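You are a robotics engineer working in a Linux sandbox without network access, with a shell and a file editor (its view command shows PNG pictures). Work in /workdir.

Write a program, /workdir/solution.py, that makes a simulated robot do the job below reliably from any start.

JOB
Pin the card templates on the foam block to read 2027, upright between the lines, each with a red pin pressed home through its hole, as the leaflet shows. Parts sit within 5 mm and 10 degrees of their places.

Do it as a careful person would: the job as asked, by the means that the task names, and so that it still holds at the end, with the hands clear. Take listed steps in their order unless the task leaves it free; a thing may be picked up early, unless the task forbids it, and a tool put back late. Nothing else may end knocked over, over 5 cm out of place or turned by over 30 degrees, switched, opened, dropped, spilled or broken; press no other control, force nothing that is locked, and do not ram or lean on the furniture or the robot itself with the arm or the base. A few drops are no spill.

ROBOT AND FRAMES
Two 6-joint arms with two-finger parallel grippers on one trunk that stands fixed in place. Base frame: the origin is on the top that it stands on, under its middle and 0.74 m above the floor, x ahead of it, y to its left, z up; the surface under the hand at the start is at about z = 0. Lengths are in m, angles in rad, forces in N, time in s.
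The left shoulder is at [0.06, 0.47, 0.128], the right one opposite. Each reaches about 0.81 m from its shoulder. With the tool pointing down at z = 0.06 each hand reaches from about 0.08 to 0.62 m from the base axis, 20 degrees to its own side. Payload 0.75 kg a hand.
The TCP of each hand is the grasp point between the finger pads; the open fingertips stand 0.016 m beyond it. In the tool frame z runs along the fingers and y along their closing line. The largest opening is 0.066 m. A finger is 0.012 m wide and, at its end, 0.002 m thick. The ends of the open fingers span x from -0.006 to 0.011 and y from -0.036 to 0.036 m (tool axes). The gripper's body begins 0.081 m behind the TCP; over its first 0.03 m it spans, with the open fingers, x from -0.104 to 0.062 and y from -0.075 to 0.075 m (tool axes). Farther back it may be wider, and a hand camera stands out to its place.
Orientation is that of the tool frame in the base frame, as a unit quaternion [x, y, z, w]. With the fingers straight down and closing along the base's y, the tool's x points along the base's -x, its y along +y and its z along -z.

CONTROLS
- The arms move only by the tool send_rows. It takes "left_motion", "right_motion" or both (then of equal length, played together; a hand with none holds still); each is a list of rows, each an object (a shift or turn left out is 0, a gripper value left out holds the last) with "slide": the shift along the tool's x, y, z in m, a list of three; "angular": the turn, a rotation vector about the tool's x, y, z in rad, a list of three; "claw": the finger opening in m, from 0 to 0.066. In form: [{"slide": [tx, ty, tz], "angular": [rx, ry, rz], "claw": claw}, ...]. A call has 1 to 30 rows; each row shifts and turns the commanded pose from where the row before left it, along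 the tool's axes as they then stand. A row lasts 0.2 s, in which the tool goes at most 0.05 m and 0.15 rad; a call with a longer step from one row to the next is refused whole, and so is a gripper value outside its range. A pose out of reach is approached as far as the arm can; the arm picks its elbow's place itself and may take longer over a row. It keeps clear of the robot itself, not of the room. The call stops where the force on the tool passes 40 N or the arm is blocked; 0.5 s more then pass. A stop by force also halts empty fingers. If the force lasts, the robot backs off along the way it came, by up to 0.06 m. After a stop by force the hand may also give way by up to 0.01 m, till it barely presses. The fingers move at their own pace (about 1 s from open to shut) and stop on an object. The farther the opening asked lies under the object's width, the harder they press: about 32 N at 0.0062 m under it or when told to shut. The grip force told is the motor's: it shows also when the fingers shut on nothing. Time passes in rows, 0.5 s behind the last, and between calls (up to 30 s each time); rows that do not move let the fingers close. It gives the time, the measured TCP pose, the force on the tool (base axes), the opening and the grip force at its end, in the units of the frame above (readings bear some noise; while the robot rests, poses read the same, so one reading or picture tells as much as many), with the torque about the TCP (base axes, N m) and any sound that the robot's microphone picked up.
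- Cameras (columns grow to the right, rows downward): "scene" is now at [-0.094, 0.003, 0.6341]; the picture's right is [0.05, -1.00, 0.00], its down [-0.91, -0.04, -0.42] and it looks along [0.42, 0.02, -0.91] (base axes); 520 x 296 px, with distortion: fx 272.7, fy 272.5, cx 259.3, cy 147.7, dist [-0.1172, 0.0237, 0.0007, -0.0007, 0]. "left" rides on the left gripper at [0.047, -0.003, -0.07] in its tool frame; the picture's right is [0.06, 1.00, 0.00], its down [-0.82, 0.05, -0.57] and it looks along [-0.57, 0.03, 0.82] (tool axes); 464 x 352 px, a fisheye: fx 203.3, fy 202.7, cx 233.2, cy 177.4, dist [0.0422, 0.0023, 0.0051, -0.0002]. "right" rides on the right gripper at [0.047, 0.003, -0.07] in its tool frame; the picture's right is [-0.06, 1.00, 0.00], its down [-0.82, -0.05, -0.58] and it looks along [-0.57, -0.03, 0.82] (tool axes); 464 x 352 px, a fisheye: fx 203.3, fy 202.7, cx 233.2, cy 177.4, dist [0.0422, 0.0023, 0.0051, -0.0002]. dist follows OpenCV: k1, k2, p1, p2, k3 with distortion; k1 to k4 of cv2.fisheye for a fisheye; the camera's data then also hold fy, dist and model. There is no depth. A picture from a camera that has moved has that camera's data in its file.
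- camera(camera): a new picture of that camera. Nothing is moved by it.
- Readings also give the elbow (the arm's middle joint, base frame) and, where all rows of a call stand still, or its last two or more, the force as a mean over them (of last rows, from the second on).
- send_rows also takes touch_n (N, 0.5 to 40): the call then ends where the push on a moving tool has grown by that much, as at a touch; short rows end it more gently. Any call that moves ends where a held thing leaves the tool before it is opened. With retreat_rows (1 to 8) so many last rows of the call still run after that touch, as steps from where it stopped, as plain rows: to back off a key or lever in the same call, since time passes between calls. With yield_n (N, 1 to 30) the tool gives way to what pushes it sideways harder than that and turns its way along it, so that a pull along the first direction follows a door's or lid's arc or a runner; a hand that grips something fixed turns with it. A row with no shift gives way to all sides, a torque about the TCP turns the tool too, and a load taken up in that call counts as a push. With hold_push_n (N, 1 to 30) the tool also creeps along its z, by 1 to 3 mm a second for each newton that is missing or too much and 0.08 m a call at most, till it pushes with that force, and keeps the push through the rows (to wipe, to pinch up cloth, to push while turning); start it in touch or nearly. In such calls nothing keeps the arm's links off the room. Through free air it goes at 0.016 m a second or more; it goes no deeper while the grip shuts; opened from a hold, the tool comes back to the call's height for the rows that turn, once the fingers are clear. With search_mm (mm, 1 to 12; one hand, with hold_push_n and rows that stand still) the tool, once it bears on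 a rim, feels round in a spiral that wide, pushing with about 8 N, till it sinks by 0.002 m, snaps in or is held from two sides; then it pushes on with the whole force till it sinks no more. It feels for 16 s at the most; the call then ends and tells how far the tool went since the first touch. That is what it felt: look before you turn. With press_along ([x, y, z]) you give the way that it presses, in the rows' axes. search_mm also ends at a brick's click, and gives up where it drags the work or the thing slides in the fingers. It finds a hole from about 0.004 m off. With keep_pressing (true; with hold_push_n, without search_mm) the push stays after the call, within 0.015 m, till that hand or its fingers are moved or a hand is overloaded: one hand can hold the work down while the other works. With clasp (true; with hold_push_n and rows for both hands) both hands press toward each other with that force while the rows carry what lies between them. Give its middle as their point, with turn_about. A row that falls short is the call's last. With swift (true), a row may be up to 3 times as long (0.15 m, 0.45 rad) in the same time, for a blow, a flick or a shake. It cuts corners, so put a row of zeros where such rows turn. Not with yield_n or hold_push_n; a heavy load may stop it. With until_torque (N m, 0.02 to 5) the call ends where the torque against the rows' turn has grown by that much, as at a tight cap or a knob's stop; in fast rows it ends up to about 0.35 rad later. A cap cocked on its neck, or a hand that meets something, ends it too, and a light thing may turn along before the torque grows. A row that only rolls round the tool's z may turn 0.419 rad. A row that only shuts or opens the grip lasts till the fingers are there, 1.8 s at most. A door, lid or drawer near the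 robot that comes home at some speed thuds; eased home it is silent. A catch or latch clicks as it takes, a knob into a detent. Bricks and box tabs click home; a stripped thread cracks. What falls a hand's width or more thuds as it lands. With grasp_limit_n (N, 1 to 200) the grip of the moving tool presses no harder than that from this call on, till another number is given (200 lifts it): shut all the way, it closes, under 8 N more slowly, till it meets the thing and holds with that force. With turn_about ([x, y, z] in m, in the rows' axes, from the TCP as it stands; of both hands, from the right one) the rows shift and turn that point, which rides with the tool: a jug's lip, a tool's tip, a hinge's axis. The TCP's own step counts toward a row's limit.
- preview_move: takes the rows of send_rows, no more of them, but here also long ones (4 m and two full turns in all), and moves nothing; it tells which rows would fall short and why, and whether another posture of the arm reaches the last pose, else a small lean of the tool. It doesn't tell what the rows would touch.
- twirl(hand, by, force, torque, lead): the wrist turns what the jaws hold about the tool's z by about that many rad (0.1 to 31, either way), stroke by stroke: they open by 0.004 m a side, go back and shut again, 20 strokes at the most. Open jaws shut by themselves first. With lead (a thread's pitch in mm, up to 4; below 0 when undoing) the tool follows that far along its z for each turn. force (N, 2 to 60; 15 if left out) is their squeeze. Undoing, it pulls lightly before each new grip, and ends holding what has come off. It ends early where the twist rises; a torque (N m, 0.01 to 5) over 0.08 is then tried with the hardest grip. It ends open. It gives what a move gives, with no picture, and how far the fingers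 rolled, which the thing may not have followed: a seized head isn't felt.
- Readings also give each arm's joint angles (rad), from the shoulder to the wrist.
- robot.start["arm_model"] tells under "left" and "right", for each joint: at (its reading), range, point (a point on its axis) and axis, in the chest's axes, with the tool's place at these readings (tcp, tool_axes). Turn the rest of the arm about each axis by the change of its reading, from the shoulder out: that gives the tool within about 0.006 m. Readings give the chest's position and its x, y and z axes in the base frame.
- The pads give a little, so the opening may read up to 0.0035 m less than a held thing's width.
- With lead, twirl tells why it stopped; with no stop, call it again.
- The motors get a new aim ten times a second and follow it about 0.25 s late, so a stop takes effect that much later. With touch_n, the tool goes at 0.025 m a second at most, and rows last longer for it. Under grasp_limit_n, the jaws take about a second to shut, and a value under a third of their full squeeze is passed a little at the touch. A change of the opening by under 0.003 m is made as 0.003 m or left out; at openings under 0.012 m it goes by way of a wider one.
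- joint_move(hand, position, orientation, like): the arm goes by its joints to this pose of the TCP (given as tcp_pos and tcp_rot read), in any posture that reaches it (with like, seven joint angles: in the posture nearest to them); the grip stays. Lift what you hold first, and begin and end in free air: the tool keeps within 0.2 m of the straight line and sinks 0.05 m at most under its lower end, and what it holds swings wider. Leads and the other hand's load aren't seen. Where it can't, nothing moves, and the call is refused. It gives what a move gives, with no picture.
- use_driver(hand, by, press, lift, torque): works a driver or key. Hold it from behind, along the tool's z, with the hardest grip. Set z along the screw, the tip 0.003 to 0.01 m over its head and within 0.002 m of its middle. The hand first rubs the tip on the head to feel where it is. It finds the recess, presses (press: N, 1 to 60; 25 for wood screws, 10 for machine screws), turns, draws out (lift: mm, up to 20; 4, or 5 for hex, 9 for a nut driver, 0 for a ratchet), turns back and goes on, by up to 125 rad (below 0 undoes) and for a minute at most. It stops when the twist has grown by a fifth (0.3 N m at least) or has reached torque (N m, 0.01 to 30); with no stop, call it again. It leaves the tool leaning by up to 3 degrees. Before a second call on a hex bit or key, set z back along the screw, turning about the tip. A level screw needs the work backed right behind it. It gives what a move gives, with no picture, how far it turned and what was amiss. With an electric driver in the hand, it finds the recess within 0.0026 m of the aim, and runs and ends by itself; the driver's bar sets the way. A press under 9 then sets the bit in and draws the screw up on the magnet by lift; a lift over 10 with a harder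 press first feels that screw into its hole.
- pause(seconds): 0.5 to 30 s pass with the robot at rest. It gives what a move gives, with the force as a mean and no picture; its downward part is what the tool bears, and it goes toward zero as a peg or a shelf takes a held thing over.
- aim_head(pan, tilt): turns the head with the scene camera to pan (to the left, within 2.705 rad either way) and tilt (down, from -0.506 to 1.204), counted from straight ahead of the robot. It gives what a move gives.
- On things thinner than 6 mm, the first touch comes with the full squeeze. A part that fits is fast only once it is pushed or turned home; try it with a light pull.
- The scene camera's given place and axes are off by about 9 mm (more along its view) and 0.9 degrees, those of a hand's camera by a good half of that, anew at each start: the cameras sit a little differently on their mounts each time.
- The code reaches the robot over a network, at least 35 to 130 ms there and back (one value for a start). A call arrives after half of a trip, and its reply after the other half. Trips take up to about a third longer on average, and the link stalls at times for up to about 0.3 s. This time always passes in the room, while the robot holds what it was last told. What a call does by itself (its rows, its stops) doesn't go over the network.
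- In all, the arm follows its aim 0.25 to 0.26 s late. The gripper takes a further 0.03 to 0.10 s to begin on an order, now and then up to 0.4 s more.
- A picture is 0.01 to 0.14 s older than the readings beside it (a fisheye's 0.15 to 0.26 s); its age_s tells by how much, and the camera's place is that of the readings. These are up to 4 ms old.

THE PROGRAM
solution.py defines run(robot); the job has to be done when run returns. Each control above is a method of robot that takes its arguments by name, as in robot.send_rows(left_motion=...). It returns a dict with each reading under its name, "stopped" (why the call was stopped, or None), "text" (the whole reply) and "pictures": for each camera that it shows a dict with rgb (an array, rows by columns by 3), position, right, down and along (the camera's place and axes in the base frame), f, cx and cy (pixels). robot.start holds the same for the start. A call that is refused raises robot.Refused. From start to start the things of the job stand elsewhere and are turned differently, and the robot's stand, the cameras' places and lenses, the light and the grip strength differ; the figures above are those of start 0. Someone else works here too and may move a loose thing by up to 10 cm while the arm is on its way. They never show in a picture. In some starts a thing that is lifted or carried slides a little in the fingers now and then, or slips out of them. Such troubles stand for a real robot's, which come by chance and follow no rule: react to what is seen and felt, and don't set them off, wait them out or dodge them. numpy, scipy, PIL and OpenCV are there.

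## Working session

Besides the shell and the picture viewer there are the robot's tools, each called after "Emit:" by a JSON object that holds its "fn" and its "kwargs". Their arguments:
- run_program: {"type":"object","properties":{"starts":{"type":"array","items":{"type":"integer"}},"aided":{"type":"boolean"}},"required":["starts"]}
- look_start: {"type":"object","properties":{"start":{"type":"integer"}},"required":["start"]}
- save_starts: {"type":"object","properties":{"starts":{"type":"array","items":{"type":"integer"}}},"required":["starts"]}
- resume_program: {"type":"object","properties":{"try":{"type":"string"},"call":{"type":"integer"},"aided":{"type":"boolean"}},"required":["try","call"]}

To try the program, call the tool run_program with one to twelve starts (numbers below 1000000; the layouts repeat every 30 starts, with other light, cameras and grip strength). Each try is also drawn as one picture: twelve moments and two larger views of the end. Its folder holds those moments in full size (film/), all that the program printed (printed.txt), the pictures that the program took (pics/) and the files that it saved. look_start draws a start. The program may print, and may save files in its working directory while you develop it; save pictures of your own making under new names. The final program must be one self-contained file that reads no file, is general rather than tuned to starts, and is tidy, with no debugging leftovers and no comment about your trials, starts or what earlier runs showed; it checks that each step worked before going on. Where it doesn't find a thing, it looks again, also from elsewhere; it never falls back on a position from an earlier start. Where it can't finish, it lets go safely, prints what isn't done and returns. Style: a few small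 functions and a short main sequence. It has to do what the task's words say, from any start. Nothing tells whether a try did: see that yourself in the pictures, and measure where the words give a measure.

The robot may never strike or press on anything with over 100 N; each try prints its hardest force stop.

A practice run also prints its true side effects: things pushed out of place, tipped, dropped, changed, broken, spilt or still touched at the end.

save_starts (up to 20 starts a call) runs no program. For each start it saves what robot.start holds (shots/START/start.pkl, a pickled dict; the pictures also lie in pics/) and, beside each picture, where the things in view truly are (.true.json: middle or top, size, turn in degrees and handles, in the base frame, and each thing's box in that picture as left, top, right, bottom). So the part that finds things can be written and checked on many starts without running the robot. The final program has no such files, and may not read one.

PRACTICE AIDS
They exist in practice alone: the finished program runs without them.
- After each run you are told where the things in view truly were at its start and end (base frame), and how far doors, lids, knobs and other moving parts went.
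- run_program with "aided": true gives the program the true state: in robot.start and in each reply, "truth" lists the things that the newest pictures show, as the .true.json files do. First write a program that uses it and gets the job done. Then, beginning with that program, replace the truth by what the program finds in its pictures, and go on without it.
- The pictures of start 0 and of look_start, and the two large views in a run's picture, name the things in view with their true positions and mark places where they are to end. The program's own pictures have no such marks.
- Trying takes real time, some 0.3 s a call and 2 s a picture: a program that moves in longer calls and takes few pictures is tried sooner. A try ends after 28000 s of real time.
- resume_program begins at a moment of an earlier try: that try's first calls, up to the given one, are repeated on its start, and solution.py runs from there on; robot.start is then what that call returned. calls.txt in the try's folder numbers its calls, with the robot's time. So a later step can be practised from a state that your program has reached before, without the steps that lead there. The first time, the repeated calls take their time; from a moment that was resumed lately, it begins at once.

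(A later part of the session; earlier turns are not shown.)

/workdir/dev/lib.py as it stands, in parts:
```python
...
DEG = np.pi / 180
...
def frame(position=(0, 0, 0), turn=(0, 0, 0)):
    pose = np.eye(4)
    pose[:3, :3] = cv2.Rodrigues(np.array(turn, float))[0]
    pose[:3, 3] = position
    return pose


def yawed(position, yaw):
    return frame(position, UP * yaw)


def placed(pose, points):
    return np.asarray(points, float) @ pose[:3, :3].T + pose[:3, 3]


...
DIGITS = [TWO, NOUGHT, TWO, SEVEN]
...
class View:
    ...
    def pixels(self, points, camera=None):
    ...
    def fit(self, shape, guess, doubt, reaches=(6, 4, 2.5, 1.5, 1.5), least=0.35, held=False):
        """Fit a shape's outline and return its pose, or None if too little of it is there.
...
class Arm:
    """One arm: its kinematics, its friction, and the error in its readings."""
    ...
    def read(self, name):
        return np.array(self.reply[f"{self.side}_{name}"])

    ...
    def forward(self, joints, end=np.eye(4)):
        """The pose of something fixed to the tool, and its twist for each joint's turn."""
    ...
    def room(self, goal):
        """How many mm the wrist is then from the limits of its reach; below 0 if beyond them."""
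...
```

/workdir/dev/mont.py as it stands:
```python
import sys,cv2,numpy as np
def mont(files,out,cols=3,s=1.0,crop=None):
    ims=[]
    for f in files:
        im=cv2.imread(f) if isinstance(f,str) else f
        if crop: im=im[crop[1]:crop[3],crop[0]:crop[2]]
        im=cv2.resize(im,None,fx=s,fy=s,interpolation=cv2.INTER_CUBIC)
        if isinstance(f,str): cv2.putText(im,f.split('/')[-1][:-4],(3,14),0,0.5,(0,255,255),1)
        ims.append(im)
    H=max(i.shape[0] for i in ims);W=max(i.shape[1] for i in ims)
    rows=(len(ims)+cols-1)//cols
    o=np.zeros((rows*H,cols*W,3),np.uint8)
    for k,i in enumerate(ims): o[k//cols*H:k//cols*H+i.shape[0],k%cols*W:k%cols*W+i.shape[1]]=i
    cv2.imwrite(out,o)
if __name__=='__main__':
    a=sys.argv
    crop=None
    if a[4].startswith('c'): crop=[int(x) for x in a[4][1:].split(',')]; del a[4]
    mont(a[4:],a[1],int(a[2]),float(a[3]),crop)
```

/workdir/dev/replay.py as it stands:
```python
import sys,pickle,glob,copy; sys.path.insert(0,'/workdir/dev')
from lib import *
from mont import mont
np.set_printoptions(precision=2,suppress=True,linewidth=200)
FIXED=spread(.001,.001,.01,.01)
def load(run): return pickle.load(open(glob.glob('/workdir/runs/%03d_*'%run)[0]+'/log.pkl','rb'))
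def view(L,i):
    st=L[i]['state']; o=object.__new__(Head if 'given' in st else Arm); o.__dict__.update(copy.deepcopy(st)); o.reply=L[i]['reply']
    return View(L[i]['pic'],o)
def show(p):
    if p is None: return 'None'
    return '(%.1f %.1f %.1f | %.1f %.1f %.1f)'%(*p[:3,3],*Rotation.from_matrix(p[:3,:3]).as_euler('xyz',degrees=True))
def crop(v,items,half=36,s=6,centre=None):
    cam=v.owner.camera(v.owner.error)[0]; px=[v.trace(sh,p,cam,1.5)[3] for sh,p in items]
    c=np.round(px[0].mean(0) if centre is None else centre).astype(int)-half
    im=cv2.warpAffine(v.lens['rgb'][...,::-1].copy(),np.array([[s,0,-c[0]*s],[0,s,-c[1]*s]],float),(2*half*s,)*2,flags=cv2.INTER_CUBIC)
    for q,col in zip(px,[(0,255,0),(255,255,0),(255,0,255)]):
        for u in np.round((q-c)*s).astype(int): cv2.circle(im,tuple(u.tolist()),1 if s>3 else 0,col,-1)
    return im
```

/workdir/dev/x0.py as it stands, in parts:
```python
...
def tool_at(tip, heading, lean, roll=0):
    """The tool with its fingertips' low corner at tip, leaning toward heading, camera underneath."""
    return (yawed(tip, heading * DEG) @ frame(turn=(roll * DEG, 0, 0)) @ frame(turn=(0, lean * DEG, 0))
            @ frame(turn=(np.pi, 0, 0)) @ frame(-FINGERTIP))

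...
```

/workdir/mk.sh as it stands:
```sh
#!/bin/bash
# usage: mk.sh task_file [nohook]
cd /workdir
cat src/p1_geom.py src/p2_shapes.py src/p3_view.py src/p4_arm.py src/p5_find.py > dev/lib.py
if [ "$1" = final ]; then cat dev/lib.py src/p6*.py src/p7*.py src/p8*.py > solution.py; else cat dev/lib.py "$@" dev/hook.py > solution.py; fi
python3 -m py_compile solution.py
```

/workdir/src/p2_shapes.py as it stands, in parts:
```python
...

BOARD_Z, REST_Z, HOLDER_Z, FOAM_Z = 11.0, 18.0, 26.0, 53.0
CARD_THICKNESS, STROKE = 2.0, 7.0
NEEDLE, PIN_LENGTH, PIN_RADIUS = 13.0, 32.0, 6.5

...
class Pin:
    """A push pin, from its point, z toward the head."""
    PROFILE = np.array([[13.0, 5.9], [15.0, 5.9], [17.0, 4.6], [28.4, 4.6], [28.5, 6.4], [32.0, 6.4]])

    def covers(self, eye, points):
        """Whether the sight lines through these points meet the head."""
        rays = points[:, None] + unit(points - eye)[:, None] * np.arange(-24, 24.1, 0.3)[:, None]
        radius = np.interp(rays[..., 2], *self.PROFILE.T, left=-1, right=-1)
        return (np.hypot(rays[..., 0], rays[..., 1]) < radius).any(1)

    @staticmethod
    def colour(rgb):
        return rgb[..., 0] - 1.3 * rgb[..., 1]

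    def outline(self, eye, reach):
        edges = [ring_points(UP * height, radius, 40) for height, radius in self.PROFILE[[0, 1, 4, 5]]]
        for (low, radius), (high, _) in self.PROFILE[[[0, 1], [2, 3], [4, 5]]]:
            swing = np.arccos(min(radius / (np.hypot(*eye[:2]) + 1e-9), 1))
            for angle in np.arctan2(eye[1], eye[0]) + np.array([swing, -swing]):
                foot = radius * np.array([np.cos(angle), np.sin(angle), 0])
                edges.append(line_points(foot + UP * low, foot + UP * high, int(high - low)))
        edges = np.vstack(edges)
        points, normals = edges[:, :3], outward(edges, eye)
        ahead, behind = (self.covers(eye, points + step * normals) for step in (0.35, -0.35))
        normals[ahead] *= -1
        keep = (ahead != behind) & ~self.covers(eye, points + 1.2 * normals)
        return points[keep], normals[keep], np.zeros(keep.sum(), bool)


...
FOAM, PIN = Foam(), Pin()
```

View /workdir/start0/pics/000_scene.png

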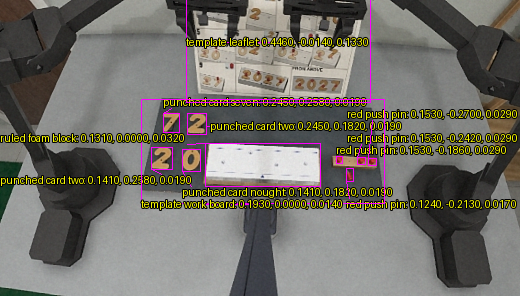

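```bash
cd /workdir; cat runs/018_start1/printed.txt | cut -c1-220 | head -220; ls runs; cat shots/1/pics/*scene*.true.json | head -80
```

```text
  v0 Foam m=0.77 (128.4 -3.9 53.0 | 0.0 0.0 0.1) cam [-0.1 -0.4 -0. ] [-2.8 -0.1  4.6]
     true ruled foam block [131.   0.  32.] -90.0 0
  v3 Fingers m=0.94 (180.9 -93.4 146.9 | 179.1 9.3 0.8) cam [0. 0. 0.] [0. 0. 0.]
mount [-8.2 -0.7 11.9] [ 0.  -0.1  0.1]
  v1 Foam m=0.58 (128.4 -3.9 53.0 | 0.0 0.0 0.1) cam [ 0.7 -1.8  0.7] [-4.5 -1.3  0.9]
err [ 0.5 -0.2  0.2 -1.5 -1.3  0. ] [-5.7 -3.6 -0.5]
PIN 0 room 129.35370163654713
  v4 Pin m=0.76 (151.1 -274.3 13.6 | 1.4 1.8 0.0) cam [-0.7 -0.9  0.8] [-1.9  1.  -2.5]
  v5 Pin m=0.60 (151.1 -274.2 13.4 | 1.4 1.2 0.0) cam [-0.3 -0.7  0.4] [0.3 0.3 2. ]
  v6 Pin m=0.48 (150.7 -273.6 13.1 | 0.7 0.1 0.0) cam [ 0.1 -0.1 -0.4] [ 1.6 -0.9  2.1]
 miss [2.7 0.2 3.1]
  v7 Pin m=0.45 (149.2 -273.7 11.9 | -2.7 0.7 -0.3) cam [0. 0. 0.] [0. 0. 0.]
  lift inhand (-0.2 0.3 -0.4 | -3.5 0.3 -0.0) open 11.2 32.5
 F [-0.2  0.4 -4.3]
  v8 Pin m=0.43 (149.4 -273.7 37.1 | 1.0 1.6 -0.1) cam [0. 0. 0.] [0. 0. 0.]
  lift inhand (0.1 1.2 0.3 | 3.7 1.3 0.1) open 11.2 33.4
 room 37.40420351184413
  v9 Foam m=0.74 (128.4 -3.9 53.0 | 0.0 0.0 0.1) cam [-0.3  1.8  0.2] [-0.3 -2.9 -8.4]
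  v9 Pin m=0.51 (117.8 94.7 71.2 | 5.7 10.4 -4.1) cam [0. 0. 0.] [0. 0. 0.]
  far inhand (-1.0 1.5 1.6 | 6.6 6.6 0.9) open 11.2 33.5
  v10 Foam m=0.77 (128.4 -3.9 53.0 | 0.0 0.0 0.1) cam [-0.   0.  -0.1] [ 0.2 -0.1 -0.2]
  v10 Pin m=0.53 (122.4 94.0 74.7 | 8.3 18.0 -3.7) cam [0. 0. 0.] [0. 0. 0.]
  near inhand (-0.1 -0.8 3.5 | 2.5 7.3 -0.1) open 11.2 32.8
  v11 Foam m=0.76 (128.4 -3.9 53.0 | 0.0 0.0 0.1) cam [ 0.  -0.   0.1] [-0.2  0.2  0.1]
  v11 Pin m=0.51 (123.5 93.6 66.0 | 11.9 22.6 -2.8) cam [0. 0. 0.] [0. 0. 0.]
  near inhand (-0.1 0.1 3.0 | 2.9 4.8 0.3) open 11.2 32.9
  v12 Foam m=0.73 (128.4 -3.9 53.0 | 0.0 0.0 0.1) cam [-0.   0.1  0. ] [-0.   0.  -0.1]
  v12 Pin m=0.49 (123.3 91.1 60.8 | 13.7 24.5 -2.1) cam [0. 0. 0.] [0. 0. 0.]
  near inhand (-0.1 0.0 1.6 | 1.2 2.1 0.1) open 11.2 32.8
  push 0 [-0.8  0.9 -1. ] [ 0.9  2.5 10.7] None
  #35 None | heard: snap
  push 1 [-0.7  1.3 -4.7] [-0.4  1.5  7.9] None
  push 2 [-0.8  1.4 -7.2] [ 1.1  2.4 11.4] None
  push 3 [-0.9  1.4 -7.3] [-0.2 -2.3 14.1] None
  v13 Foam m=0.59 (128.4 -3.9 53.0 | 0.0 0.0 0.1) cam [ 0.1  0.1 -0. ] [-0.3 -0.1  0.1]
  v13 Pin m=0.51 (120.6 92.1 46.8 | 15.5 27.3 -1.0) cam [0. 0. 0.] [0. 0. 0.]
  push inhand (-0.8 0.2 0.6 | 0.3 2.1 -0.4) open 11.2 32.8
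  push 4 [-2.4  2.1 -6.8] [ 1.2 -2.3 18. ] None
  push 5 [-2.8  2.5 -7.1] [ 0.8 -3.3 20.2] None
  push 6 [-3.1  2.9 -8.3] [ 0.8 -5.4 22.5] None
  push 7 [ -3.4   3.3 -11. ] [ 0.1 -8.3 22.8] None
  v14 Foam m=0.56 (128.4 -3.9 53.0 | 0.0 0.0 0.1) cam [0.1 0.1 0.1] [-0.7 -0.   0.1]
  v14 Pin m=0.45 (119.2 93.7 46.2 | 19.3 27.7 0.9) cam [0. 0. 0.] [0. 0. 0.]
  push inhand (-0.9 1.0 3.9 | 2.0 0.1 1.1) open 11.2 33.2
  push 8 [-3.5  3.1 -9.9] [-0.9 -9.7 24.2] None
  v15 Foam m=0.46 (128.4 -3.9 53.0 | 0.0 0.0 0.1) cam [0.1 0.1 0.1] [-1.4  1.2  0.4]
  v15 Pin m=0.39 (118.7 94.3 47.7 | 23.9 30.6 3.3) cam [0. 0. 0.] [0. 0. 0.]
  pushed inhand (-0.6 0.7 4.3 | 3.4 3.3 0.8) open 11.2 32.5
     true red push pin [ 153. -186.   29.] -90.0 0
     true red push pin [ 153. -214.   29.] -90.0 0
     true red push pin [ 153. -242.   29.] -90.0 0
     true red push pin [125.  96.  52.] -93.0 2
  relax [-3.4  3.5 -3.9] [-0.5 -3.1  7. ]
  v16 Foam m=0.69 (128.4 -3.9 53.0 | 0.0 0.0 0.1) cam [-0.3  0.1 -0.2] [ 1.9 -1.1 -1.2]
  v16 Pin m=0.64 (119.8 93.1 37.1 | 3.1 3.9 0.1) cam [-0.  -0.1  0. ] [-0.  -0.1  0.1]
     true red push pin [ 153. -186.   29.] -90.0 0
     true red push pin [ 153. -214.   29.] -90.0 0
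     true red push pin [ 153. -242.   29.] -90.0 0
     true red push pin [126.  95.  54.] -93.0 0
PIN 1 room 141.98660405714884
  v17 Pin m=0.72 (151.0 -246.7 13.6 | 0.9 1.8 0.0) cam [-0.3 -0.5  0.7] [-0.7  1.4 -4.7]
  v18 Pin m=0.65 (151.1 -246.5 13.2 | 1.7 1.6 0.0) cam [ 0.2 -0.6  0. ] [ 0.9 -0.2  4.1]
  v19 Pin m=0.46 (150.5 -246.0 12.9 | 0.6 0.3 0.0) cam [ 0.2 -0.3 -0.5] [ 1.7 -0.8  2.3]
 miss [ 2.1 -0.8  2.5]
  v20 Pin m=0.49 (149.5 -247.0 12.2 | -4.1 -0.9 -0.2) cam [0. 0. 0.] [0. 0. 0.]
  lift inhand (-0.8 -0.6 -0.3 | -4.8 -1.3 0.0) open 11.2 32.8
 F [ 0.4 -0.6 -2.8]
  v21 Pin m=0.47 (149.5 -247.1 38.0 | -3.0 -1.0 -0.3) cam [0. 0. 0.] [0. 0. 0.]
  lift inhand (0.0 0.2 -0.1 | 0.7 0.2 0.0) open 11.2 32.8
 room 77.6180317953731
  v22 Foam m=0.62 (128.4 -3.9 53.0 | 0.0 0.0 0.1) cam [-0.6  1.1 -0.1] [ 0.2 -1.6 -5.1]
  v22 Pin m=0.44 (144.4 32.0 74.4 | -5.2 1.2 -4.3) cam [0. 0. 0.] [0. 0. 0.]
  far inhand (-0.4 0.4 -0.2 | 0.4 0.3 0.0) open 11.2 33.0
  v23 Foam m=0.61 (128.4 -3.9 53.0 | 0.0 0.0 0.1) cam [ 0.1 -0.   0.1] [ 0.1 -0.1 -0.3]
  v23 Pin m=0.46 (149.1 32.3 72.3 | -5.2 1.7 -4.8) cam [0. 0. 0.] [0. 0. 0.]
  near inhand (-0.3 0.1 -0.0 | 0.2 0.6 0.1) open 11.2 33.4
  v24 Foam m=0.59 (128.4 -3.9 53.0 | 0.0 0.0 0.1) cam [0.1 0.1 0. ] [-0.2  0.2  0.4]
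  v24 Pin m=0.46 (150.5 29.8 62.8 | -5.4 1.1 -4.9) cam [0. 0. 0.] [0. 0. 0.]
  near inhand (0.2 -0.1 -0.1 | -0.5 -0.6 -0.1) open 11.2 32.7
  v25 Foam m=0.58 (128.4 -3.9 53.0 | 0.0 0.0 0.1) cam [-0.   0.1  0. ] [-0.1  0.1 -0.7]
  v25 Pin m=0.46 (150.0 28.9 56.8 | -5.6 1.0 -4.9) cam [0. 0. 0.] [0. 0. 0.]
  near inhand (-0.1 0.0 -0.1 | -0.1 -0.1 -0.0) open 11.2 32.6
  push 0 [ 0.9  0.2 -3. ] [-1.2 -3.1  2.3] None
  push 1 [ 1.7  2.9 -3.1] [ 0.4 -0.3  5.6] None
  push 2 [ 1.9  4.3 -4.7] [1.  1.7 6.6] None
  push 3 [ 2.2  4.9 -7.5] [ 0.5 -1.2 10.2] None
  v26 Foam m=0.54 (128.4 -3.9 53.0 | 0.0 0.0 0.1) cam [0.  0.1 0.1] [-0.7  0.3  0.1]
  v26 Pin m=0.45 (151.6 32.9 45.8 | -3.6 2.1 -4.6) cam [0. 0. 0.] [0. 0. 0.]
  push inhand (-0.1 0.1 0.1 | 0.6 0.9 0.1) open 11.2 33.0
  push 4 [  1.5   5.  -11.6] [ 0.  -0.3  9.1] None
  push 5 [  1.7   4.7 -15.5] [-0.2 -1.8  9.3] None
  push 6 [  2.    4.6 -17.8] [-0.5 -2.2 14.6] None
  push 7 [  2.1   4.9 -17.9] [ 0.8 -5.1 18.3] None
  v27 Foam m=0.40 (128.4 -3.9 53.0 | 0.0 0.0 0.1) cam [-0.1  0.2  0.1] [-0.8 -0.2 -1. ]
  v27 Pin m=0.46 (150.8 31.9 34.1 | -4.6 2.6 -4.6) cam [0. 0. 0.] [0. 0. 0.]
  push inhand (-0.6 -0.3 -0.1 | -1.3 0.1 -0.1) open 11.2 32.7
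  push 8 [  0.2   4.5 -19.4] [-0.1 -8.3 21.1] None
  push 9 [  0.3   4.6 -23.2] [-0.1 -9.2 21.4] None
  push 10 [  0.4   4.6 -27.4] [ -0.6 -10.   23.1] None
  push 11 [  0.5   4.8 -27.9] [ -0.9 -12.   25.8] None
  v28 Foam m=0.06 NONE (128.4 -3.9 53.0 | 0.0 0.0 0.1) cam [0. 0. 0.] [0. 0. 0.]
  v28 Pin m=0.46 (152.1 32.1 26.3 | -3.5 1.8 -4.4) cam [0. 0. 0.] [0. 0. 0.]
  pushed inhand (1.2 -0.3 1.3 | 0.7 -0.9 -0.0) open 11.2 32.9
     true red push pin [ 153. -186.   29.] -90.0 0
     true red push pin [ 153. -214.   29.] -90.0 0
     true red push pin [161.  36.  45.] -95.0 2
     true red push pin [126.  95.  50.] -93.0 0
  relax [  1.8   4.3 -25.8] [-2.2 -7.1  8.6]
  v29 Foam m=0.48 (128.4 -3.9 53.0 | 0.0 0.0 0.1) cam [ 0.   0.2 -0. ] [ 0.7 -0.1 -0.7]
  v29 Pin m=0.04 NONE (150.4 27.6 41.0 | 0.0 0.0 0.0) cam [0. 0. 0.] [0. 0. 0.]
     true red push pin [ 153. -186.   29.] -90.0 0
     true red push pin [ 153. -214.   29.] -90.0 0
     true red push pin [161.  35.  54.] -103.0 1
     true red push pin [126.  95.  54.] -93.0 0
PIN 2 room 120.17513753935594
  v30 Pin m=0.77 (150.7 -218.8 13.6 | 0.7 1.6 0.0) cam [-0.4 -0.2  0.4] [ 1.2  1.5 -3.8]
  v31 Pin m=0.64 (150.8 -218.8 13.4 | 1.6 1.9 0.0) cam [ 0.2 -0.6  0.2] [0.4 0.2 3.1]
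  v32 Pin m=0.58 (150.7 -218.5 13.0 | 1.2 1.1 0.0) cam [ 0.3 -0.4  0. ] [0.7 0.  3.1]
 miss [0.2 0.4 2.9]
  v33 Pin m=0.49 (150.4 -216.8 12.4 | 3.2 0.9 -0.2) cam [0. 0. 0.] [0. 0. 0.]
  lift inhand (-0.8 2.0 -0.7 | 1.9 -0.2 0.0) open 11.2 32.9
 F [-1.   0.  -3.2]
  v34 Pin m=0.49 (148.8 -217.2 37.4 | 4.2 3.1 -0.1) cam [0. 0. 0.] [0. 0. 0.]
  lift inhand (-0.4 0.0 0.5 | 0.9 2.1 -0.1) open 11.2 33.7
 room 48.223399411642696
  v35 Foam m=0.61 (128.4 -3.9 53.0 | 0.0 0.0 0.1) cam [-0.2  0.6 -0.7] [ 0.6 -1.1 -0.8]
  v35 Pin m=0.50 (120.4 -26.6 79.6 | 2.9 3.9 -6.1) cam [0. 0. 0.] [0. 0. 0.]
  far inhand (-0.2 0.5 -0.7 | 0.3 -0.1 0.0) open 10.9 32.7
  v36 Foam m=0.55 (128.4 -3.9 53.0 | 0.0 0.0 0.1) cam [0.  0.2 0.1] [ 0.2  0.1 -0.4]
  v36 Pin m=0.53 (122.7 -29.7 71.8 | 2.6 2.4 -6.3) cam [0. 0. 0.] [0. 0. 0.]
  near inhand (0.1 0.0 -0.4 | -0.4 -1.4 0.1) open 10.9 33.2
  v37 Foam m=0.53 (128.4 -3.9 53.0 | 0.0 0.0 0.1) cam [0.  0.1 0.1] [ 0.1  0.1 -0. ]
  v37 Pin m=0.54 (123.9 -33.8 62.9 | 3.3 2.8 -6.2) cam [0. 0. 0.] [0. 0. 0.]
  near inhand (0.0 -0.1 0.3 | 0.4 0.3 0.0) open 10.9 32.7
  v38 Foam m=0.53 (128.4 -3.9 53.0 | 0.0 0.0 0.1) cam [ 0.   0.1 -0.1] [-0.   0.1 -0.3]
  v38 Pin m=0.44 (123.7 -35.4 57.0 | 2.7 2.8 -6.4) cam [0. 0. 0.] [0. 0. 0.]
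  near inhand (-0.0 -0.1 -0.0 | -0.4 -0.0 -0.0) open 10.9 32.9
  push 0 [-0.3  1.4 -3.4] [-0.2  1.4  5. ] None
  push 1 [-1.6  1.8 -7.7] [-0.6  2.5  5.3] None
  push 2 [-1.3  1.8 -9.3] [-0.3 -1.7  9.8] None
  #124 None | heard: snap
  push 3 [ -1.8   2.  -14.7] [-0.4  1.2  6.3] None
  v39 Foam m=0.45 (128.4 -3.9 53.0 | 0.0 0.0 0.1) cam [-0.   0.1  0.1] [-0.8  0.3 -0.3]
  v39 Pin m=0.49 (120.4 -33.7 38.2 | 2.5 5.3 -6.6) cam [0. 0. 0.] [0. 0. 0.]
  push inhand (-0.8 -0.6 0.2 | -0.8 1.8 -0.2) open 10.9 33.1
  push 4 [ -4.2   2.2 -16.5] [-1.2 -1.4 13.6] None
  push 5 [ -5.    2.6 -16.6] [-0.7 -4.7 16.6] None
  push 6 [ -5.1   2.9 -16.8] [-1.6 -6.9 21.5] None
  push 7 [ -5.5   3.4 -20.1] [-2.4 -8.9 22.9] None
  v40 Foam m=0.47 (128.4 -3.9 53.0 | 0.0 0.0 0.1) cam [ 0.  -0.   0.2] [-0.1  0.2  0.5]
  v40 Pin m=0.55 (119.0 -32.4 39.3 | 6.9 11.4 -5.5) cam [0. 0. 0.] [0. 0. 0.]
  push inhand (0.2 -0.0 5.9 | 3.4 5.8 0.2) open 11.2 33.1
  push 8 [ -5.2   3.3 -15.6] [-2.1 -7.9 25.4] None
  v41 Foam m=0.46 (128.4 -3.9 53.0 | 0.0 0.0 0.1) cam [-0.1  0.1  0.1] [ 0.  -0.  -0.1]
  v41 Pin m=0.52 (119.5 -33.1 42.4 | 9.9 17.4 -4.7) cam [0. 0. 0.] [0. 0. 0.]
  pushed inhand (-0.1 -0.1 5.2 | 2.8 6.0 -0.0) open 11.2 32.4
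     true red push pin [ 153. -186.   29.] -90.0 0
     true red push pin [125. -30.  54.] -79.0 2
     true red push pin [161.  36.  54.] -103.0 1
     true red push pin [126.  95.  54.] -93.0 0
  relax [ -4.6   2.1 -10.4] [-1.8 -5.   6.5]
  v42 Foam m=0.55 (128.4 -3.9 53.0 | 0.0 0.0 0.1) cam [ 0.   0.  -0.3] [ 0.5 -0.3 -0.5]
  v42 Pin m=0.66 (120.8 -34.3 38.6 | 3.3 5.2 0.1) cam [-0. -0.  0.] [-0.  0.  0.]
     true red push pin [ 153. -186.   29.] -90.0 0
     true red push pin [126. -31.  54.] -79.0 0
     true red push pin [161.  36.  54.] -104.0 1
     true red push pin [126.  95.  54.] -93.0 0
PIN 3 room 77.08375890256636
  v43 Pin m=0.88 (150.5 -190.6 13.6 | 0.5 1.2 0.0) cam [-0.2 -0.1  0.2] [ 0.6  0.8 -1.5]
  v44 Pin m=0.81 (150.6 -190.7 13.5 | 1.5 2.1 0.0) cam [-0.1 -0.3  0.3] [-0.2  0.3  0.6]
  v45 Pin m=0.65 (150.7 -190.7 13.3 | 1.5 1.8 0.0) cam [ 0.1 -0.3  0.3] [0.1 0.6 1.6]
 miss [-0.5  1.7  0.9]
  v46 Pin m=0.54 (150.1 -189.5 14.8 | 5.0 6.7 0.5) cam [0. 0. 0.] [0. 0. 0.]
  lift inhand (-0.2 1.5 1.9 | 3.3 4.8 0.1) open 11.2 33.4
 F [-0.8  0.2 -3.8]
  v47 Pin m=0.62 (150.8 -191.4 42.4 | 8.8 9.9 0.8) cam [0. 0. 0.] [0. 0. 0.]
  lift inhand (0.5 0.3 3.7 | 4.0 3.2 0.3) open 11.2 32.6
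 room 39.30621963066342
  v48 Foam m=0.44 (128.4 -3.9 53.0 | 0.0 0.0 0.1) cam [ 0.2  0.6 -0.9] [ 0.8 -1.8  0.4]
  v48 Pin m=0.58 (129.7 -97.5 92.8 | 8.3 12.4 -5.3) cam [0. 0. 0.] [0. 0. 0.]
  far inhand (-0.2 -0.1 0.4 | -0.3 1.6 -0.3) open 11.2 33.3
  v49 Foam m=0.41 (128.4 -3.9 53.0 | 0.0 0.0 0.1) cam [-0.   0.1  0.1] [-0.   0.6 -0.3]
  v49 Pin m=0.56 (129.2 -98.7 73.3 | 9.1 11.7 -5.4) cam [0. 0. 0.] [0. 0. 0.]
  near inhand (0.2 0.2 -0.0 | 0.8 -0.8 0.3) open 11.2 33.1
  v50 Foam m=0.37 (128.4 -3.9 53.0 | 0.0 0.0 0.1) cam [-0.   0.2  0.1] [-0.   0.3 -0.5]
  v50 Pin m=0.57 (129.4 -102.7 60.6 | 7.9 15.3 -5.4) cam [0. 0. 0.] [0. 0. 0.]
  near inhand (-0.6 -0.3 0.7 | -1.0 3.4 -0.8) open 11.2 32.8
  v51 Foam m=0.36 (128.4 -3.9 53.0 | 0.0 0.0 0.1) cam [-0.1  0.3 -0.1] [ 0.  -0.1 -0.4]
  v51 Pin m=0.57 (130.0 -102.5 58.3 | 8.2 16.1 -5.3) cam [0. 0. 0.] [0. 0. 0.]
  near inhand (0.1 -0.0 0.5 | 0.3 0.4 0.0) open 11.2 33.0
  #163 None | heard: snap
  push 0 [-2.1  0.3 -6.8] [-2.9 -0.5  7.8] None
  push 1 [-2.2  0.2 -8.4] [-3.  -2.3 16.1] None
  push 2 [-2.6  0.6 -9.2] [-4.3 -6.2 21.5] None
  push 3 [ -3.    0.8 -10.9] [-4.6 -5.9 21.9] None
  v52 Foam m=0.33 (128.4 -3.9 53.0 | 0.0 0.0 0.1) cam [-0.   0.   0.2] [-0.6  0.3  0.4]
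  v52 Pin m=0.60 (128.1 -103.1 47.4 | 11.1 20.7 -4.1) cam [0. 0. 0.] [0. 0. 0.]
  push inhand (-1.1 0.2 4.7 | 1.6 4.1 -0.1) open 11.2 32.9
  push 4 [ -3.6   0.1 -10.1] [-5.7 -9.  22.1] None
  push 5 [ -3.8  -0.2 -15.5] [-5.6 -8.7 21.9] None
  push 6 [ -3.6  -0.2 -17.2] [ -5.  -12.   27.9] None
  v53 Foam m=0.30 (128.4 -3.9 53.0 | 0.0 0.0 0.1) cam [ 0.5 -0.1  0. ] [-0.4 -0.   6.4]
  v53 Pin m=0.69 (128.9 -103.7 50.5 | 15.8 26.0 -2.0) cam [0. 0. 0.] [0. 0. 0.]
  pushed inhand (-1.6 1.0 8.1 | 3.8 5.5 0.5) open 11.2 33.1
     true red push pin [132. -98.  46.] -93.0 1
     true red push pin [126. -31.  51.] -79.0 1
     true red push pin [161.  35.  52.] -104.0 1
     true red push pin [126.  95.  52.] -93.0 1
  relax [-2.7 -0.2  4.1] [-2.3 -9.9 15.7]
  v54 Foam m=0.39 (128.4 -3.9 53.0 | 0.0 0.0 0.1) cam [-0.6  0.1 -0.1] [ 0.9  0.  -7.1]
  v54 Pin m=0.70 (127.3 -102.6 38.6 | 3.4 4.9 0.1) cam [-0. -0.  0.] [-0.   0.   0.1]
     true red push pin [132. -99.  54.] -93.0 0
     true red push pin [126. -31.  54.] -79.0 0
     true red push pin [161.  36.  54.] -103.0 0
     true red push pin [126.  95.  54.] -93.0 0
cpu 3 views 55
002_start1
004_start0
005_start0
008_start25
009_start1
010_start1
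011_start1
012_start1
013_start1
014_start1
015_start1
016_start1
017_start1
018_start1
{"time_s": 0.0, "things": [{"name": "punched card two", "centre": [0.245, 0.182, 0.019], "size": [0.046, 0.059, 0.002], "yaw": -90.0, "tilt": 0, "foot_top_z": [0.018, 0.02], "box": [166, 116, 184, 138]}, {"name": "punched card nought", "centre": [0.141, 0.182, 0.019], "size": [0.045, 0.058, 0.002], "yaw": -90.0, "tilt": 0, "foot_top_z": [0.018, 0.02], "box": [164, 153, 183, 177]}, {"name": "punched card two", "centre": [0.141, 0.258, 0.019], "size": [0.046, 0.059, 0.002], "yaw": -90.0, "tilt": 0, "foot_top_z": [0.018, 0.02], "box": [132, 156, 152, 179]}, {"name": "punched card seven", "centre": [0.245, 0.258, 0.019], "size": [0.046, 0.058, 0.002], "yaw": -90.0, "tilt": 0, "foot_top_z": [0.018, 0.02], "box": [138, 118, 156, 140]}, {"name": "red push pin", "centre": [0.153, -0.186, 0.029], "size": [0.013, 0.013, 0.032], "yaw": -90.0, "tilt": 0, "foot_top_z": [0.013, 0.046], "box": [324, 141, 332, 149]}, {"name": "red push pin", "centre": [0.153, -0.214, 0.029], "size": [0.013, 0.013, 0.032], "yaw": -90.0, "tilt": 0, "foot_top_z": [0.013, 0.046], "box": [335, 140, 342, 148]}, {"name": "red push pin", "centre": [0.153, -0.242, 0.029], "size": [0.013, 0.013, 0.032], "yaw": -90.0, "tilt": 0, "foot_top_z": [0.013, 0.046], "box": [347, 140, 354, 147]}, {"name": "red push pin", "centre": [0.153, -0.27, 0.029], "size": [0.013, 0.013, 0.032], "yaw": -90.0, "tilt": 0, "foot_top_z": [0.013, 0.046], "box": [358, 139, 365, 146]}, {"name": "template leaflet", "centre": [0.465, 0.002, 0.133], "size": [0.42, 0.193, 0.265], "yaw": -93.0, "tilt": 0, "foot_top_z": [0.0, 0.265], "box": [150, -14, 326, 87]}, {"name": "template work board", "centre": [0.193, 0.0, 0.014], "size": [0.6, 0.27, 0.028], "yaw": -90.0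, "tilt": 0, "foot_top_z": [0.0, 0.028], "box": [124, 88, 378, 204]}, {"name": "ruled foam block", "centre": [0.131, 0.0, 0.032], "size": [0.264, 0.084, 0.042], "yaw": -90.0, "tilt": 0, "foot_top_z": [0.011, 0.053], "box": [191, 137, 311, 184]}]}
```

```bash
cd /workdir; python3 - <<'E'
import re
s=open('src/p2_shapes.py').read()
s=s.replace("11.0, 18.0, 26.0, 53.0","11.0, 18.0, 28.0, 53.0").replace("NEEDLE, PIN_LENGTH, PIN_RADIUS = 13.0, 32.0, 6.5","NEEDLE, PIN_LENGTH, PIN_RADIUS = 15.0, 31.6, 6.5")
s=s.replace("[[13.0, 5.9], [15.0, 5.9], [17.0, 4.6], [28.4, 4.6], [28.5, 6.4], [32.0, 6.4]]","[[15.0, 6.2], [18.0, 6.2], [19.0, 4.9], [29.3, 4.9], [29.4, 6.5], [31.6, 6.5]]")
open('src/p2_shapes.py','w').write(s)
E
./mk.sh dev/x3.py; cd dev; python3 - <<'E'
from replay import *
L=load(18)
ims=[]
for i in (10,23,36,49):
    v=view(L,i); f=[x for x in L[i]['fits'] if x[0]=='Pin'][0]
    v.fit(FOAM,L[0]['fits'][0][5],FIXED,(10,6,4,2.5,2,1.5),0.2)
    c=v.pixels(placed(f[5],[0,0,14]))
    ims.append(crop(v,[],half=56,s=4,centre=c))
cv2.imwrite('../v/a.png',np.vstack([np.hstack(ims),np.hstack([cv2.resize(L[i]['pic']['rgb'][...,::-1],(448,340)) for i in (10,23,36,49)])]))
E
```

```text
(no output)
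```

View /workdir/v/a.png

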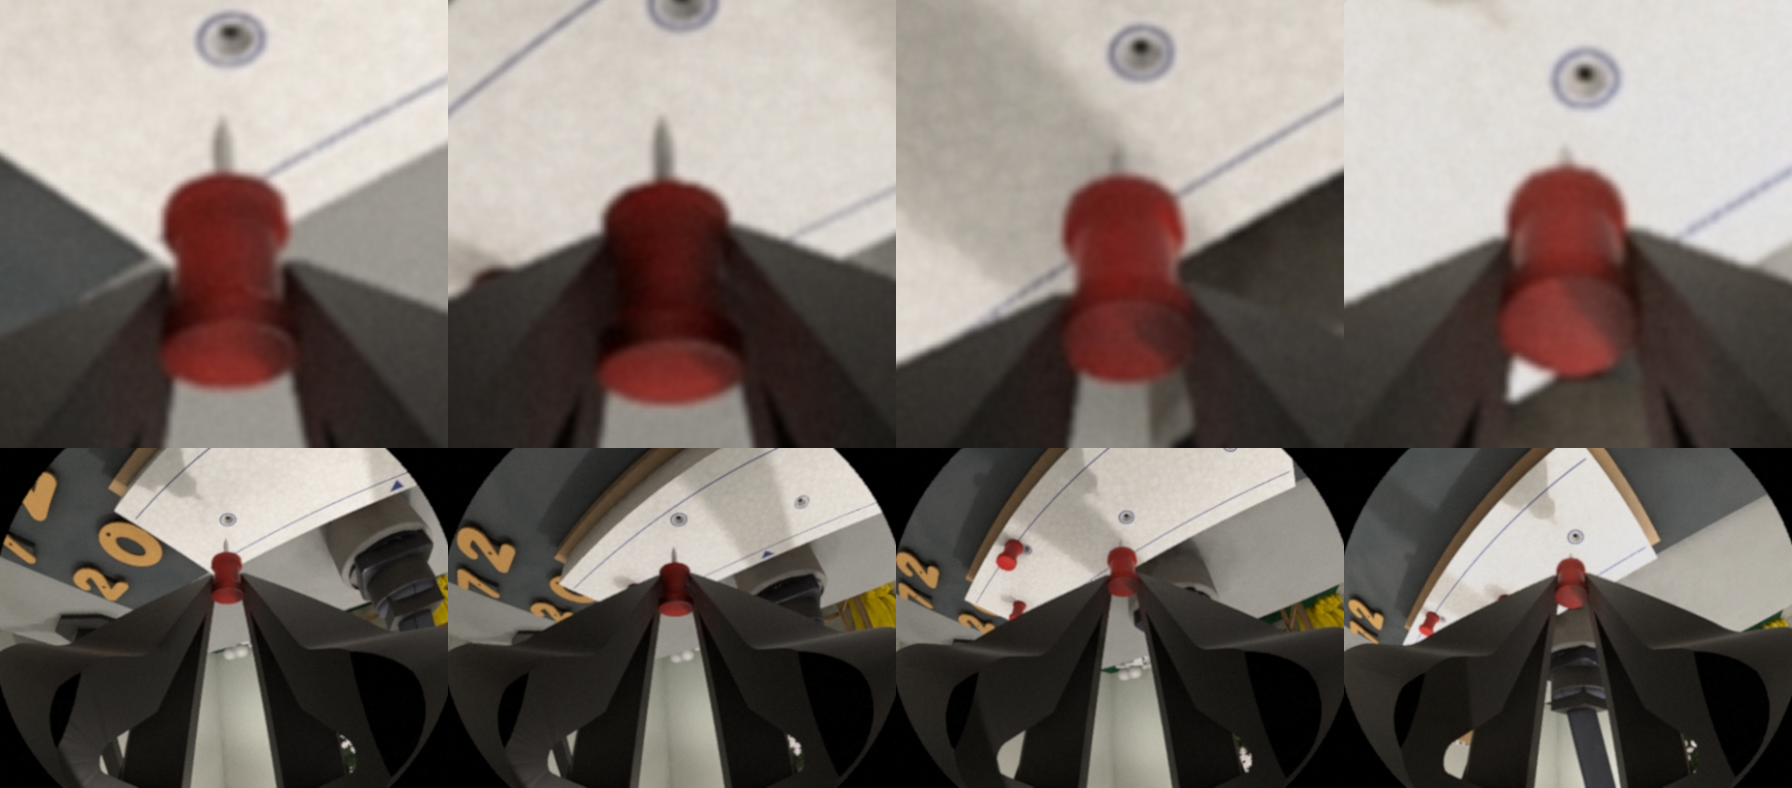

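```bash
cd /workdir/dev; cat > r1.py <<'E'
from replay import *
exec(open('x0.py').read())
class R: start=pickle.load(open('/workdir/shots/1/start.pkl','rb'))
left,right=Arm(R,'left'),Arm(R,'right')
B=[(131,0),(131,50),(131,-50),(181,0),(181,50),(231,-100),(231,50),(231,100)]
src=[(10,258),(10,182),(114,182),(114,258)]
G={'2':[((12.7,0),0),((0,0),90),((-22,-10),90)],'0':[((0,0),0),((0,0),90),((0,0),45),((15,11),-58),((15,-11),58)],'7':[((22,13),90),((22,0),0)]}
for k,card in enumerate(DIGITS):
  for (g,h) in G[card.name]:
    for lean,roll in [(15,0),(25,0),(30,0),(30,8),(30,15),(20,-8)]:
        grip=yawed((*g,0),h*DEG)@tool_at((2,0,-3),0,lean,roll)
        print(k,card.name,g,h,lean,roll,[int(min(left.room(frame((bx,by+FOAM.SLOTS[k][1],53+z))@grip) for z in (0,45))) for bx,by in B],min(int(left.room(frame((bx+src[k][0],by+src[k][1],18))@grip)) for bx,by in B))
print('pins')
for k in range(4):
  for h in (0,-20,-35,-50,-65):
    print(k,h,[int(min(right.room(tool_at(np.array([bx,by,z+20])+FOAM.HOLES[k],h,30)) for z in (38,85))) for bx,by in B])
E
python3 r1.py | awk '{print}' | grep -v "0 (15\|20 -8"
```

```text
0 2 (12.7, 0) 0 15 0 [41, 53, 30, 91, 103, 41, 154, 137] 54
0 2 (12.7, 0) 0 25 0 [77, 89, 65, 127, 140, 28, 135, 117] 40
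0 2 (12.7, 0) 0 30 0 [94, 106, 82, 128, 139, 22, 125, 110] 35
0 2 (12.7, 0) 0 30 8 [87, 99, 75, 107, 119, 0, 104, 112] 66
0 2 (12.7, 0) 0 30 15 [82, 94, 67, 86, 99, -100, 84, 95] 92
0 2 (0, 0) 90 15 0 [-6, 4, -18, 41, 53, 67, 103, 116] 29
0 2 (0, 0) 90 25 0 [1, 13, -10, 50, 62, 75, 112, 127] 37
0 2 (0, 0) 90 30 0 [5, 17, -6, 54, 66, 79, 117, 132] 38
0 2 (0, 0) 90 30 8 [31, 43, 19, 80, 93, 106, 145, 150] 50
0 2 (0, 0) 90 30 15 [53, 66, 42, 104, 117, 129, 170, 161] 61
0 2 (-22, -10) 90 15 0 [-30, -19, -42, 17, 29, 43, 78, 91] 5
0 2 (-22, -10) 90 25 0 [-22, -10, -34, 26, 38, 51, 87, 100] 13
0 2 (-22, -10) 90 30 0 [-18, -6, -30, 30, 42, 55, 92, 105] 17
0 2 (-22, -10) 90 30 8 [7, 19, -4, 56, 68, 81, 119, 134] 43
0 2 (-22, -10) 90 30 15 [29, 41, 18, 79, 91, 104, 144, 153] 52
1 0 (0, 0) 0 15 0 [14, 26, 3, 63, 75, -100, 118, 138] 48
1 0 (0, 0) 0 25 0 [49, 61, 38, 87, 111, -100, 105, 140] 77
1 0 (0, 0) 0 30 0 [66, 78, 54, 82, 124, -100, 98, 127] 69
1 0 (0, 0) 0 30 8 [60, 72, 34, 60, 102, -100, 78, 105] 91
1 0 (0, 0) 0 30 15 [54, 66, 14, 41, 84, -100, 61, 85] 73
1 0 (0, 0) 90 15 0 [-21, -10, -33, 26, 38, 52, 87, 100] 11
1 0 (0, 0) 90 25 0 [-13, -1, -24, 35, 47, 60, 96, 109] 19
1 0 (0, 0) 90 30 0 [-9, 2, -20, 39, 51, 64, 101, 114] 23
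1 0 (0, 0) 90 30 8 [16, 28, 4, 65, 77, 91, 128, 142] 50
1 0 (0, 0) 90 30 15 [38, 50, 27, 88, 100, 88, 152, 166] 72
1 0 (0, 0) 45 15 0 [8, 20, -2, 57, 69, 27, 119, 132] 42
1 0 (0, 0) 45 25 0 [39, 51, 27, 88, 101, 43, 152, 165] 73
1 0 (0, 0) 45 30 0 [54, 66, 42, 103, 116, 50, 167, 182] 88
1 0 (0, 0) 45 30 8 [68, 80, 56, 118, 130, 26, 146, 180] 102
1 0 (0, 0) 45 30 15 [80, 92, 68, 113, 143, 6, 126, 156] 115
2 2 (12.7, 0) 0 15 0 [12, 24, 0, 37, 73, -100, 61, 102] 69
2 2 (12.7, 0) 0 25 0 [44, 59, 0, 27, 71, -100, 48, 88] 47
2 2 (12.7, 0) 0 30 0 [41, 76, -3, 23, 66, -100, 42, 81] 36
2 2 (12.7, 0) 0 30 8 [18, 63, -100, 0, 43, -100, 20, 61] 18
2 2 (12.7, 0) 0 30 15 [-1, 44, -100, -100, 25, -100, 2, 44] 2
2 2 (0, 0) 90 15 0 [-36, -24, -48, 12, 23, -4, 72, 84] 114
2 2 (0, 0) 90 25 0 [-28, -16, -39, 20, 32, 31, 81, 93] 124
2 2 (0, 0) 90 30 0 [-24, -12, -35, 24, 36, 49, 85, 97] 118
2 2 (0, 0) 90 30 8 [1, 13, -9, 50, 62, 40, 112, 124] 133
2 2 (0, 0) 90 30 15 [24, 35, 12, 73, 85, 33, 135, 148] 146
2 2 (-22, -10) 90 15 0 [-60, -48, -72, -11, 0, -100, 48, 60] 89
2 2 (-22, -10) 90 25 0 [-51, -40, -63, -3, 8, 22, 57, 69] 98
2 2 (-22, -10) 90 30 0 [-47, -36, -59, 0, 12, 26, 61, 73] 103
2 2 (-22, -10) 90 30 8 [-21, -10, -33, 26, 38, 39, 87, 100] 124
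2 2 (-22, -10) 90 30 15 [0, 12, -11, 49, 61, 32, 110, 123] 136
3 7 (22, 13) 90 15 0 [-26, -15, -38, 21, 33, -100, 77, 94] 123
3 7 (22, 13) 90 25 0 [-18, -6, -29, 30, 42, -100, 91, 103] 111
3 7 (22, 13) 90 30 0 [-14, -2, -25, 34, 46, -3, 95, 107] 106
3 7 (22, 13) 90 30 8 [11, 23, 0, 60, 72, -100, 118, 134] 124
3 7 (22, 13) 90 30 15 [33, 45, 22, 82, 94, -100, 108, 148] 139
3 7 (22, 0) 0 15 0 [-100, 18, -100, -100, 22, -100, 3, 46] 35
3 7 (22, 0) 0 25 0 [-100, 30, -100, -100, 12, -100, -100, 33] 28
3 7 (22, 0) 0 30 0 [-100, 27, -100, -100, 8, -100, -100, 26] 26
3 7 (22, 0) 0 30 8 [-100, 3, -100, -100, -100, -100, -100, 5] 52
3 7 (22, 0) 0 30 15 [-100, -100, -100, -100, -100, -100, -100, -100] 48
pins
0 0 [-100, -100, 33, -100, -100, 38, -100, -100]
0 -20 [21, -100, 43, 5, -100, 69, -100, -100]
0 -35 [24, 0, 36, 30, -100, 94, -100, -100]
0 -50 [12, 0, 23, 53, 8, 118, -100, -100]
0 -65 [-5, -17, 5, 42, 27, 116, 12, -100]
1 0 [36, -100, 80, 17, -100, 74, -100, -100]
1 -20 [69, 24, 85, 49, 6, 103, -100, -100]
1 -35 [67, 49, 79, 74, 31, 128, 9, -100]
1 -50 [54, 42, 66, 98, 55, 152, 34, -100]
1 -65 [36, 24, 47, 85, 73, 161, 56, 13]
2 0 [58, 46, 70, 82, 39, 124, 18, -100]
2 -20 [60, 49, 72, 110, 72, 158, 50, 8]
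2 -35 [54, 42, 66, 104, 91, 182, 75, 33]
2 -50 [41, 30, 53, 91, 79, 168, 99, 57]
2 -65 [23, 11, 35, 72, 60, 149, 110, 78]
3 0 [80, 68, 92, 130, 95, 113, 71, 31]
3 -20 [83, 71, 95, 133, 120, 155, 101, 62]
3 -35 [76, 64, 89, 127, 114, 178, 126, 86]
3 -50 [63, 51, 75, 114, 101, 182, 150, 111]
3 -65 [45, 33, 57, 95, 82, 164, 133, 120]
```

```bash
cd /workdir/dev; cat > k1.py <<'E'
from replay import *
class R: start=pickle.load(open('/workdir/shots/1/start.pkl','rb'))
arm=Arm(R,'right')
S=[s for s in pickle.load(open('/workdir/runs/018_start1/sends.pkl','rb')) if s['side']=='right']
T=[];D=[]
for s in S:
    J=arm.forward(s['joints'])[1].copy(); J[3:]/=1000
    T.append(-J.T@np.r_[s['M'],s['F']]); D.append(s['aim']-s['joints'])
T=np.array(T);D=np.array(D)
for j in range(6):
    A=np.c_[D[:,j],np.ones(len(D))]; c=np.linalg.lstsq(A,T[:,j],rcond=None)[0]
    print(j,c,'res',np.std(T[:,j]-A@c),'range',T[:,j].min(),T[:,j].max())
for i in range(10,36): print(S[i]['n'],D[i]*1000,T[i],S[i]['F'])
E
python3 k1.py
```

```text
0 [48.43  0.04] res 0.42679509905506546 range -1.501149998408085 0.9803774378151007
1 [207.52   1.6 ] res 1.82027099520554 range -1.9326149816417029 12.531651278371783
2 [134.95   0.01] res 0.8538166232775936 range -2.4909189165776304 5.565574637822173
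3 [43.05 -0.58] res 0.4481193516286339 range -1.855540505221594 0.4321648888685963
4 [57.04 -0.13] res 0.616607513120736 range -3.048829743008102 1.790686016966354
5 [ 4.16 -0.04] res 0.046084838835037556 range -0.16967924035109855 0.07080629780949035
20 [-5.05 -0.96 -9.77  0.47  3.49  5.49] [-0.07 -0.73 -0.71  0.25  0.38  0.06] [-0.2  0.4 -4.3]
22 [ -4.83  -3.6  -11.81  -0.36   8.46   4.53] [-0.05 -0.62 -0.93  0.32  0.2   0.02] [-0.6 -0.3 -3.7]
23 [  2.24   4.26 -10.4   18.24  -1.11  -0.66] [-0.98 -0.94 -2.49  0.35 -1.97  0.04] [-2.9 -9.6 -1.5]
25 [ -3.69  -4.17   5.48  15.31 -10.8   -3.85] [-1.23 -0.92 -2.37  0.24 -1.87  0.01] [-3.4 -9.  -1.5]
27 [ -2.53  -5.3   23.    15.4   -9.52 -13.59] [-0.25  1.69  1.36 -0.43  0.35 -0.02] [-0.1  2.3  3.1]
29 [ -1.81 -18.87  19.51  16.83  -4.51 -12.62] [ 0.77  1.81  2.91 -0.5   1.79 -0.07] [2.5 9.  2.9]
31 [ 8.29  2.13 17.44 10.17 -3.52 -7.25] [ 0.36  1.64  1.3  -0.38  0.37 -0.06] [0.8 1.7 2.9]
32 [  6.35   1.35  22.55  10.99  -8.57 -10.07] [ 0.98  3.64  2.98 -0.5   0.9  -0.03] [2.3 4.1 6.4]
33 [-2.42  2.65 25.24  4.13 -9.86 -6.2 ] [ 0.45  4.43  3.31 -0.82  0.76 -0.05] [1.3 3.8 7.9]
34 [-1.32  9.78 21.77 -0.09 -8.36 -4.6 ] [ 0.3   5.86  3.81 -1.1   0.43 -0.08] [ 0.9  2.5 10.7]
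35 [-0.79 10.62 22.2  -2.13 -8.11 -3.77] [-0.32  4.38  2.73 -1.04  0.22 -0.05] [-0.4  1.5  7.9]
36 [-1.56 14.03 23.01  0.16 -9.54 -4.84] [ 0.41  6.32  4.08 -1.08  0.47 -0.03] [ 1.1  2.4 11.4]
37 [ -1.15  20.29  25.9   -0.4  -15.8   -8.72] [ 0.    7.48  3.67 -1.19 -0.55 -0.08] [-0.2 -2.3 14.1]
39 [ -0.38  25.22  27.6   -6.74 -19.79  -5.77] [ 0.79  9.67  5.01 -1.45 -0.4  -0.09] [ 1.2 -2.3 18. ]
40 [  0.21  33.23  25.17 -10.85 -20.32  -3.62] [ 0.66 10.77  5.39 -1.7  -0.64 -0.16] [ 0.8 -3.3 20.2]
41 [  0.04  39.6   23.77 -12.83 -20.22  -7.1 ] [ 0.75 11.88  5.57 -1.76 -1.08 -0.15] [ 0.8 -5.4 22.5]
42 [  0.16  40.54  27.53 -13.97 -25.13  -7.36] [ 0.56 11.9   4.94 -1.73 -1.65 -0.15] [ 0.1 -8.3 22.8]
44 [ -0.69  42.93  27.99 -13.43 -27.61  -7.85] [ 0.05 12.53  4.92 -1.86 -2.04 -0.13] [-0.9 -9.7 24.2]
46 [-0.49  3.68 -1.16  2.74  0.25 -1.43] [-0.05  3.8   1.53 -0.59 -0.48  0.02] [-0.5 -3.1  7. ]
47 [-1.13  3.39  0.73  5.67 -4.63 -2.99] [-0.45 -0.09 -0.53  0.02 -0.45  0.04] [-1.  -2.1  0. ]
48 [ -1.14 -26.21 -13.27  12.16   7.51   6.65] [-0.26 -1.93 -1.08  0.27 -0.01  0.06] [-0.4  0.1 -3.6]
50 [ -1.19 -27.47  -8.31  12.68   4.44   4.52] [ 0.52 -1.63 -0.82  0.43  0.13  0.07] [ 1.   0.1 -3.1]
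51 [-1.47 -4.64  2.92  0.32  3.57  5.55] [ 0.16  0.02  1.19 -0.38  0.59 -0.04] [2.1 3.3 0.7]
52 [5.56 5.78 8.93 2.05 1.39 3.4 ] [ 0.36  0.58  0.7  -0.09 -0.05 -0.07] [ 1.2 -0.4  2.7]
54 [-6.15  3.62  4.89 -1.39  9.05  3.44] [-0.01  0.49  0.7  -0.32  0.02 -0.09] [0.1 1.1 2.1]
56 [-7.93  7.65  5.47 -0.08  6.23 -0.49] [ 0.14  0.77  1.12 -0.34 -0.03 -0.03] [1.1 1.  3.4]
```

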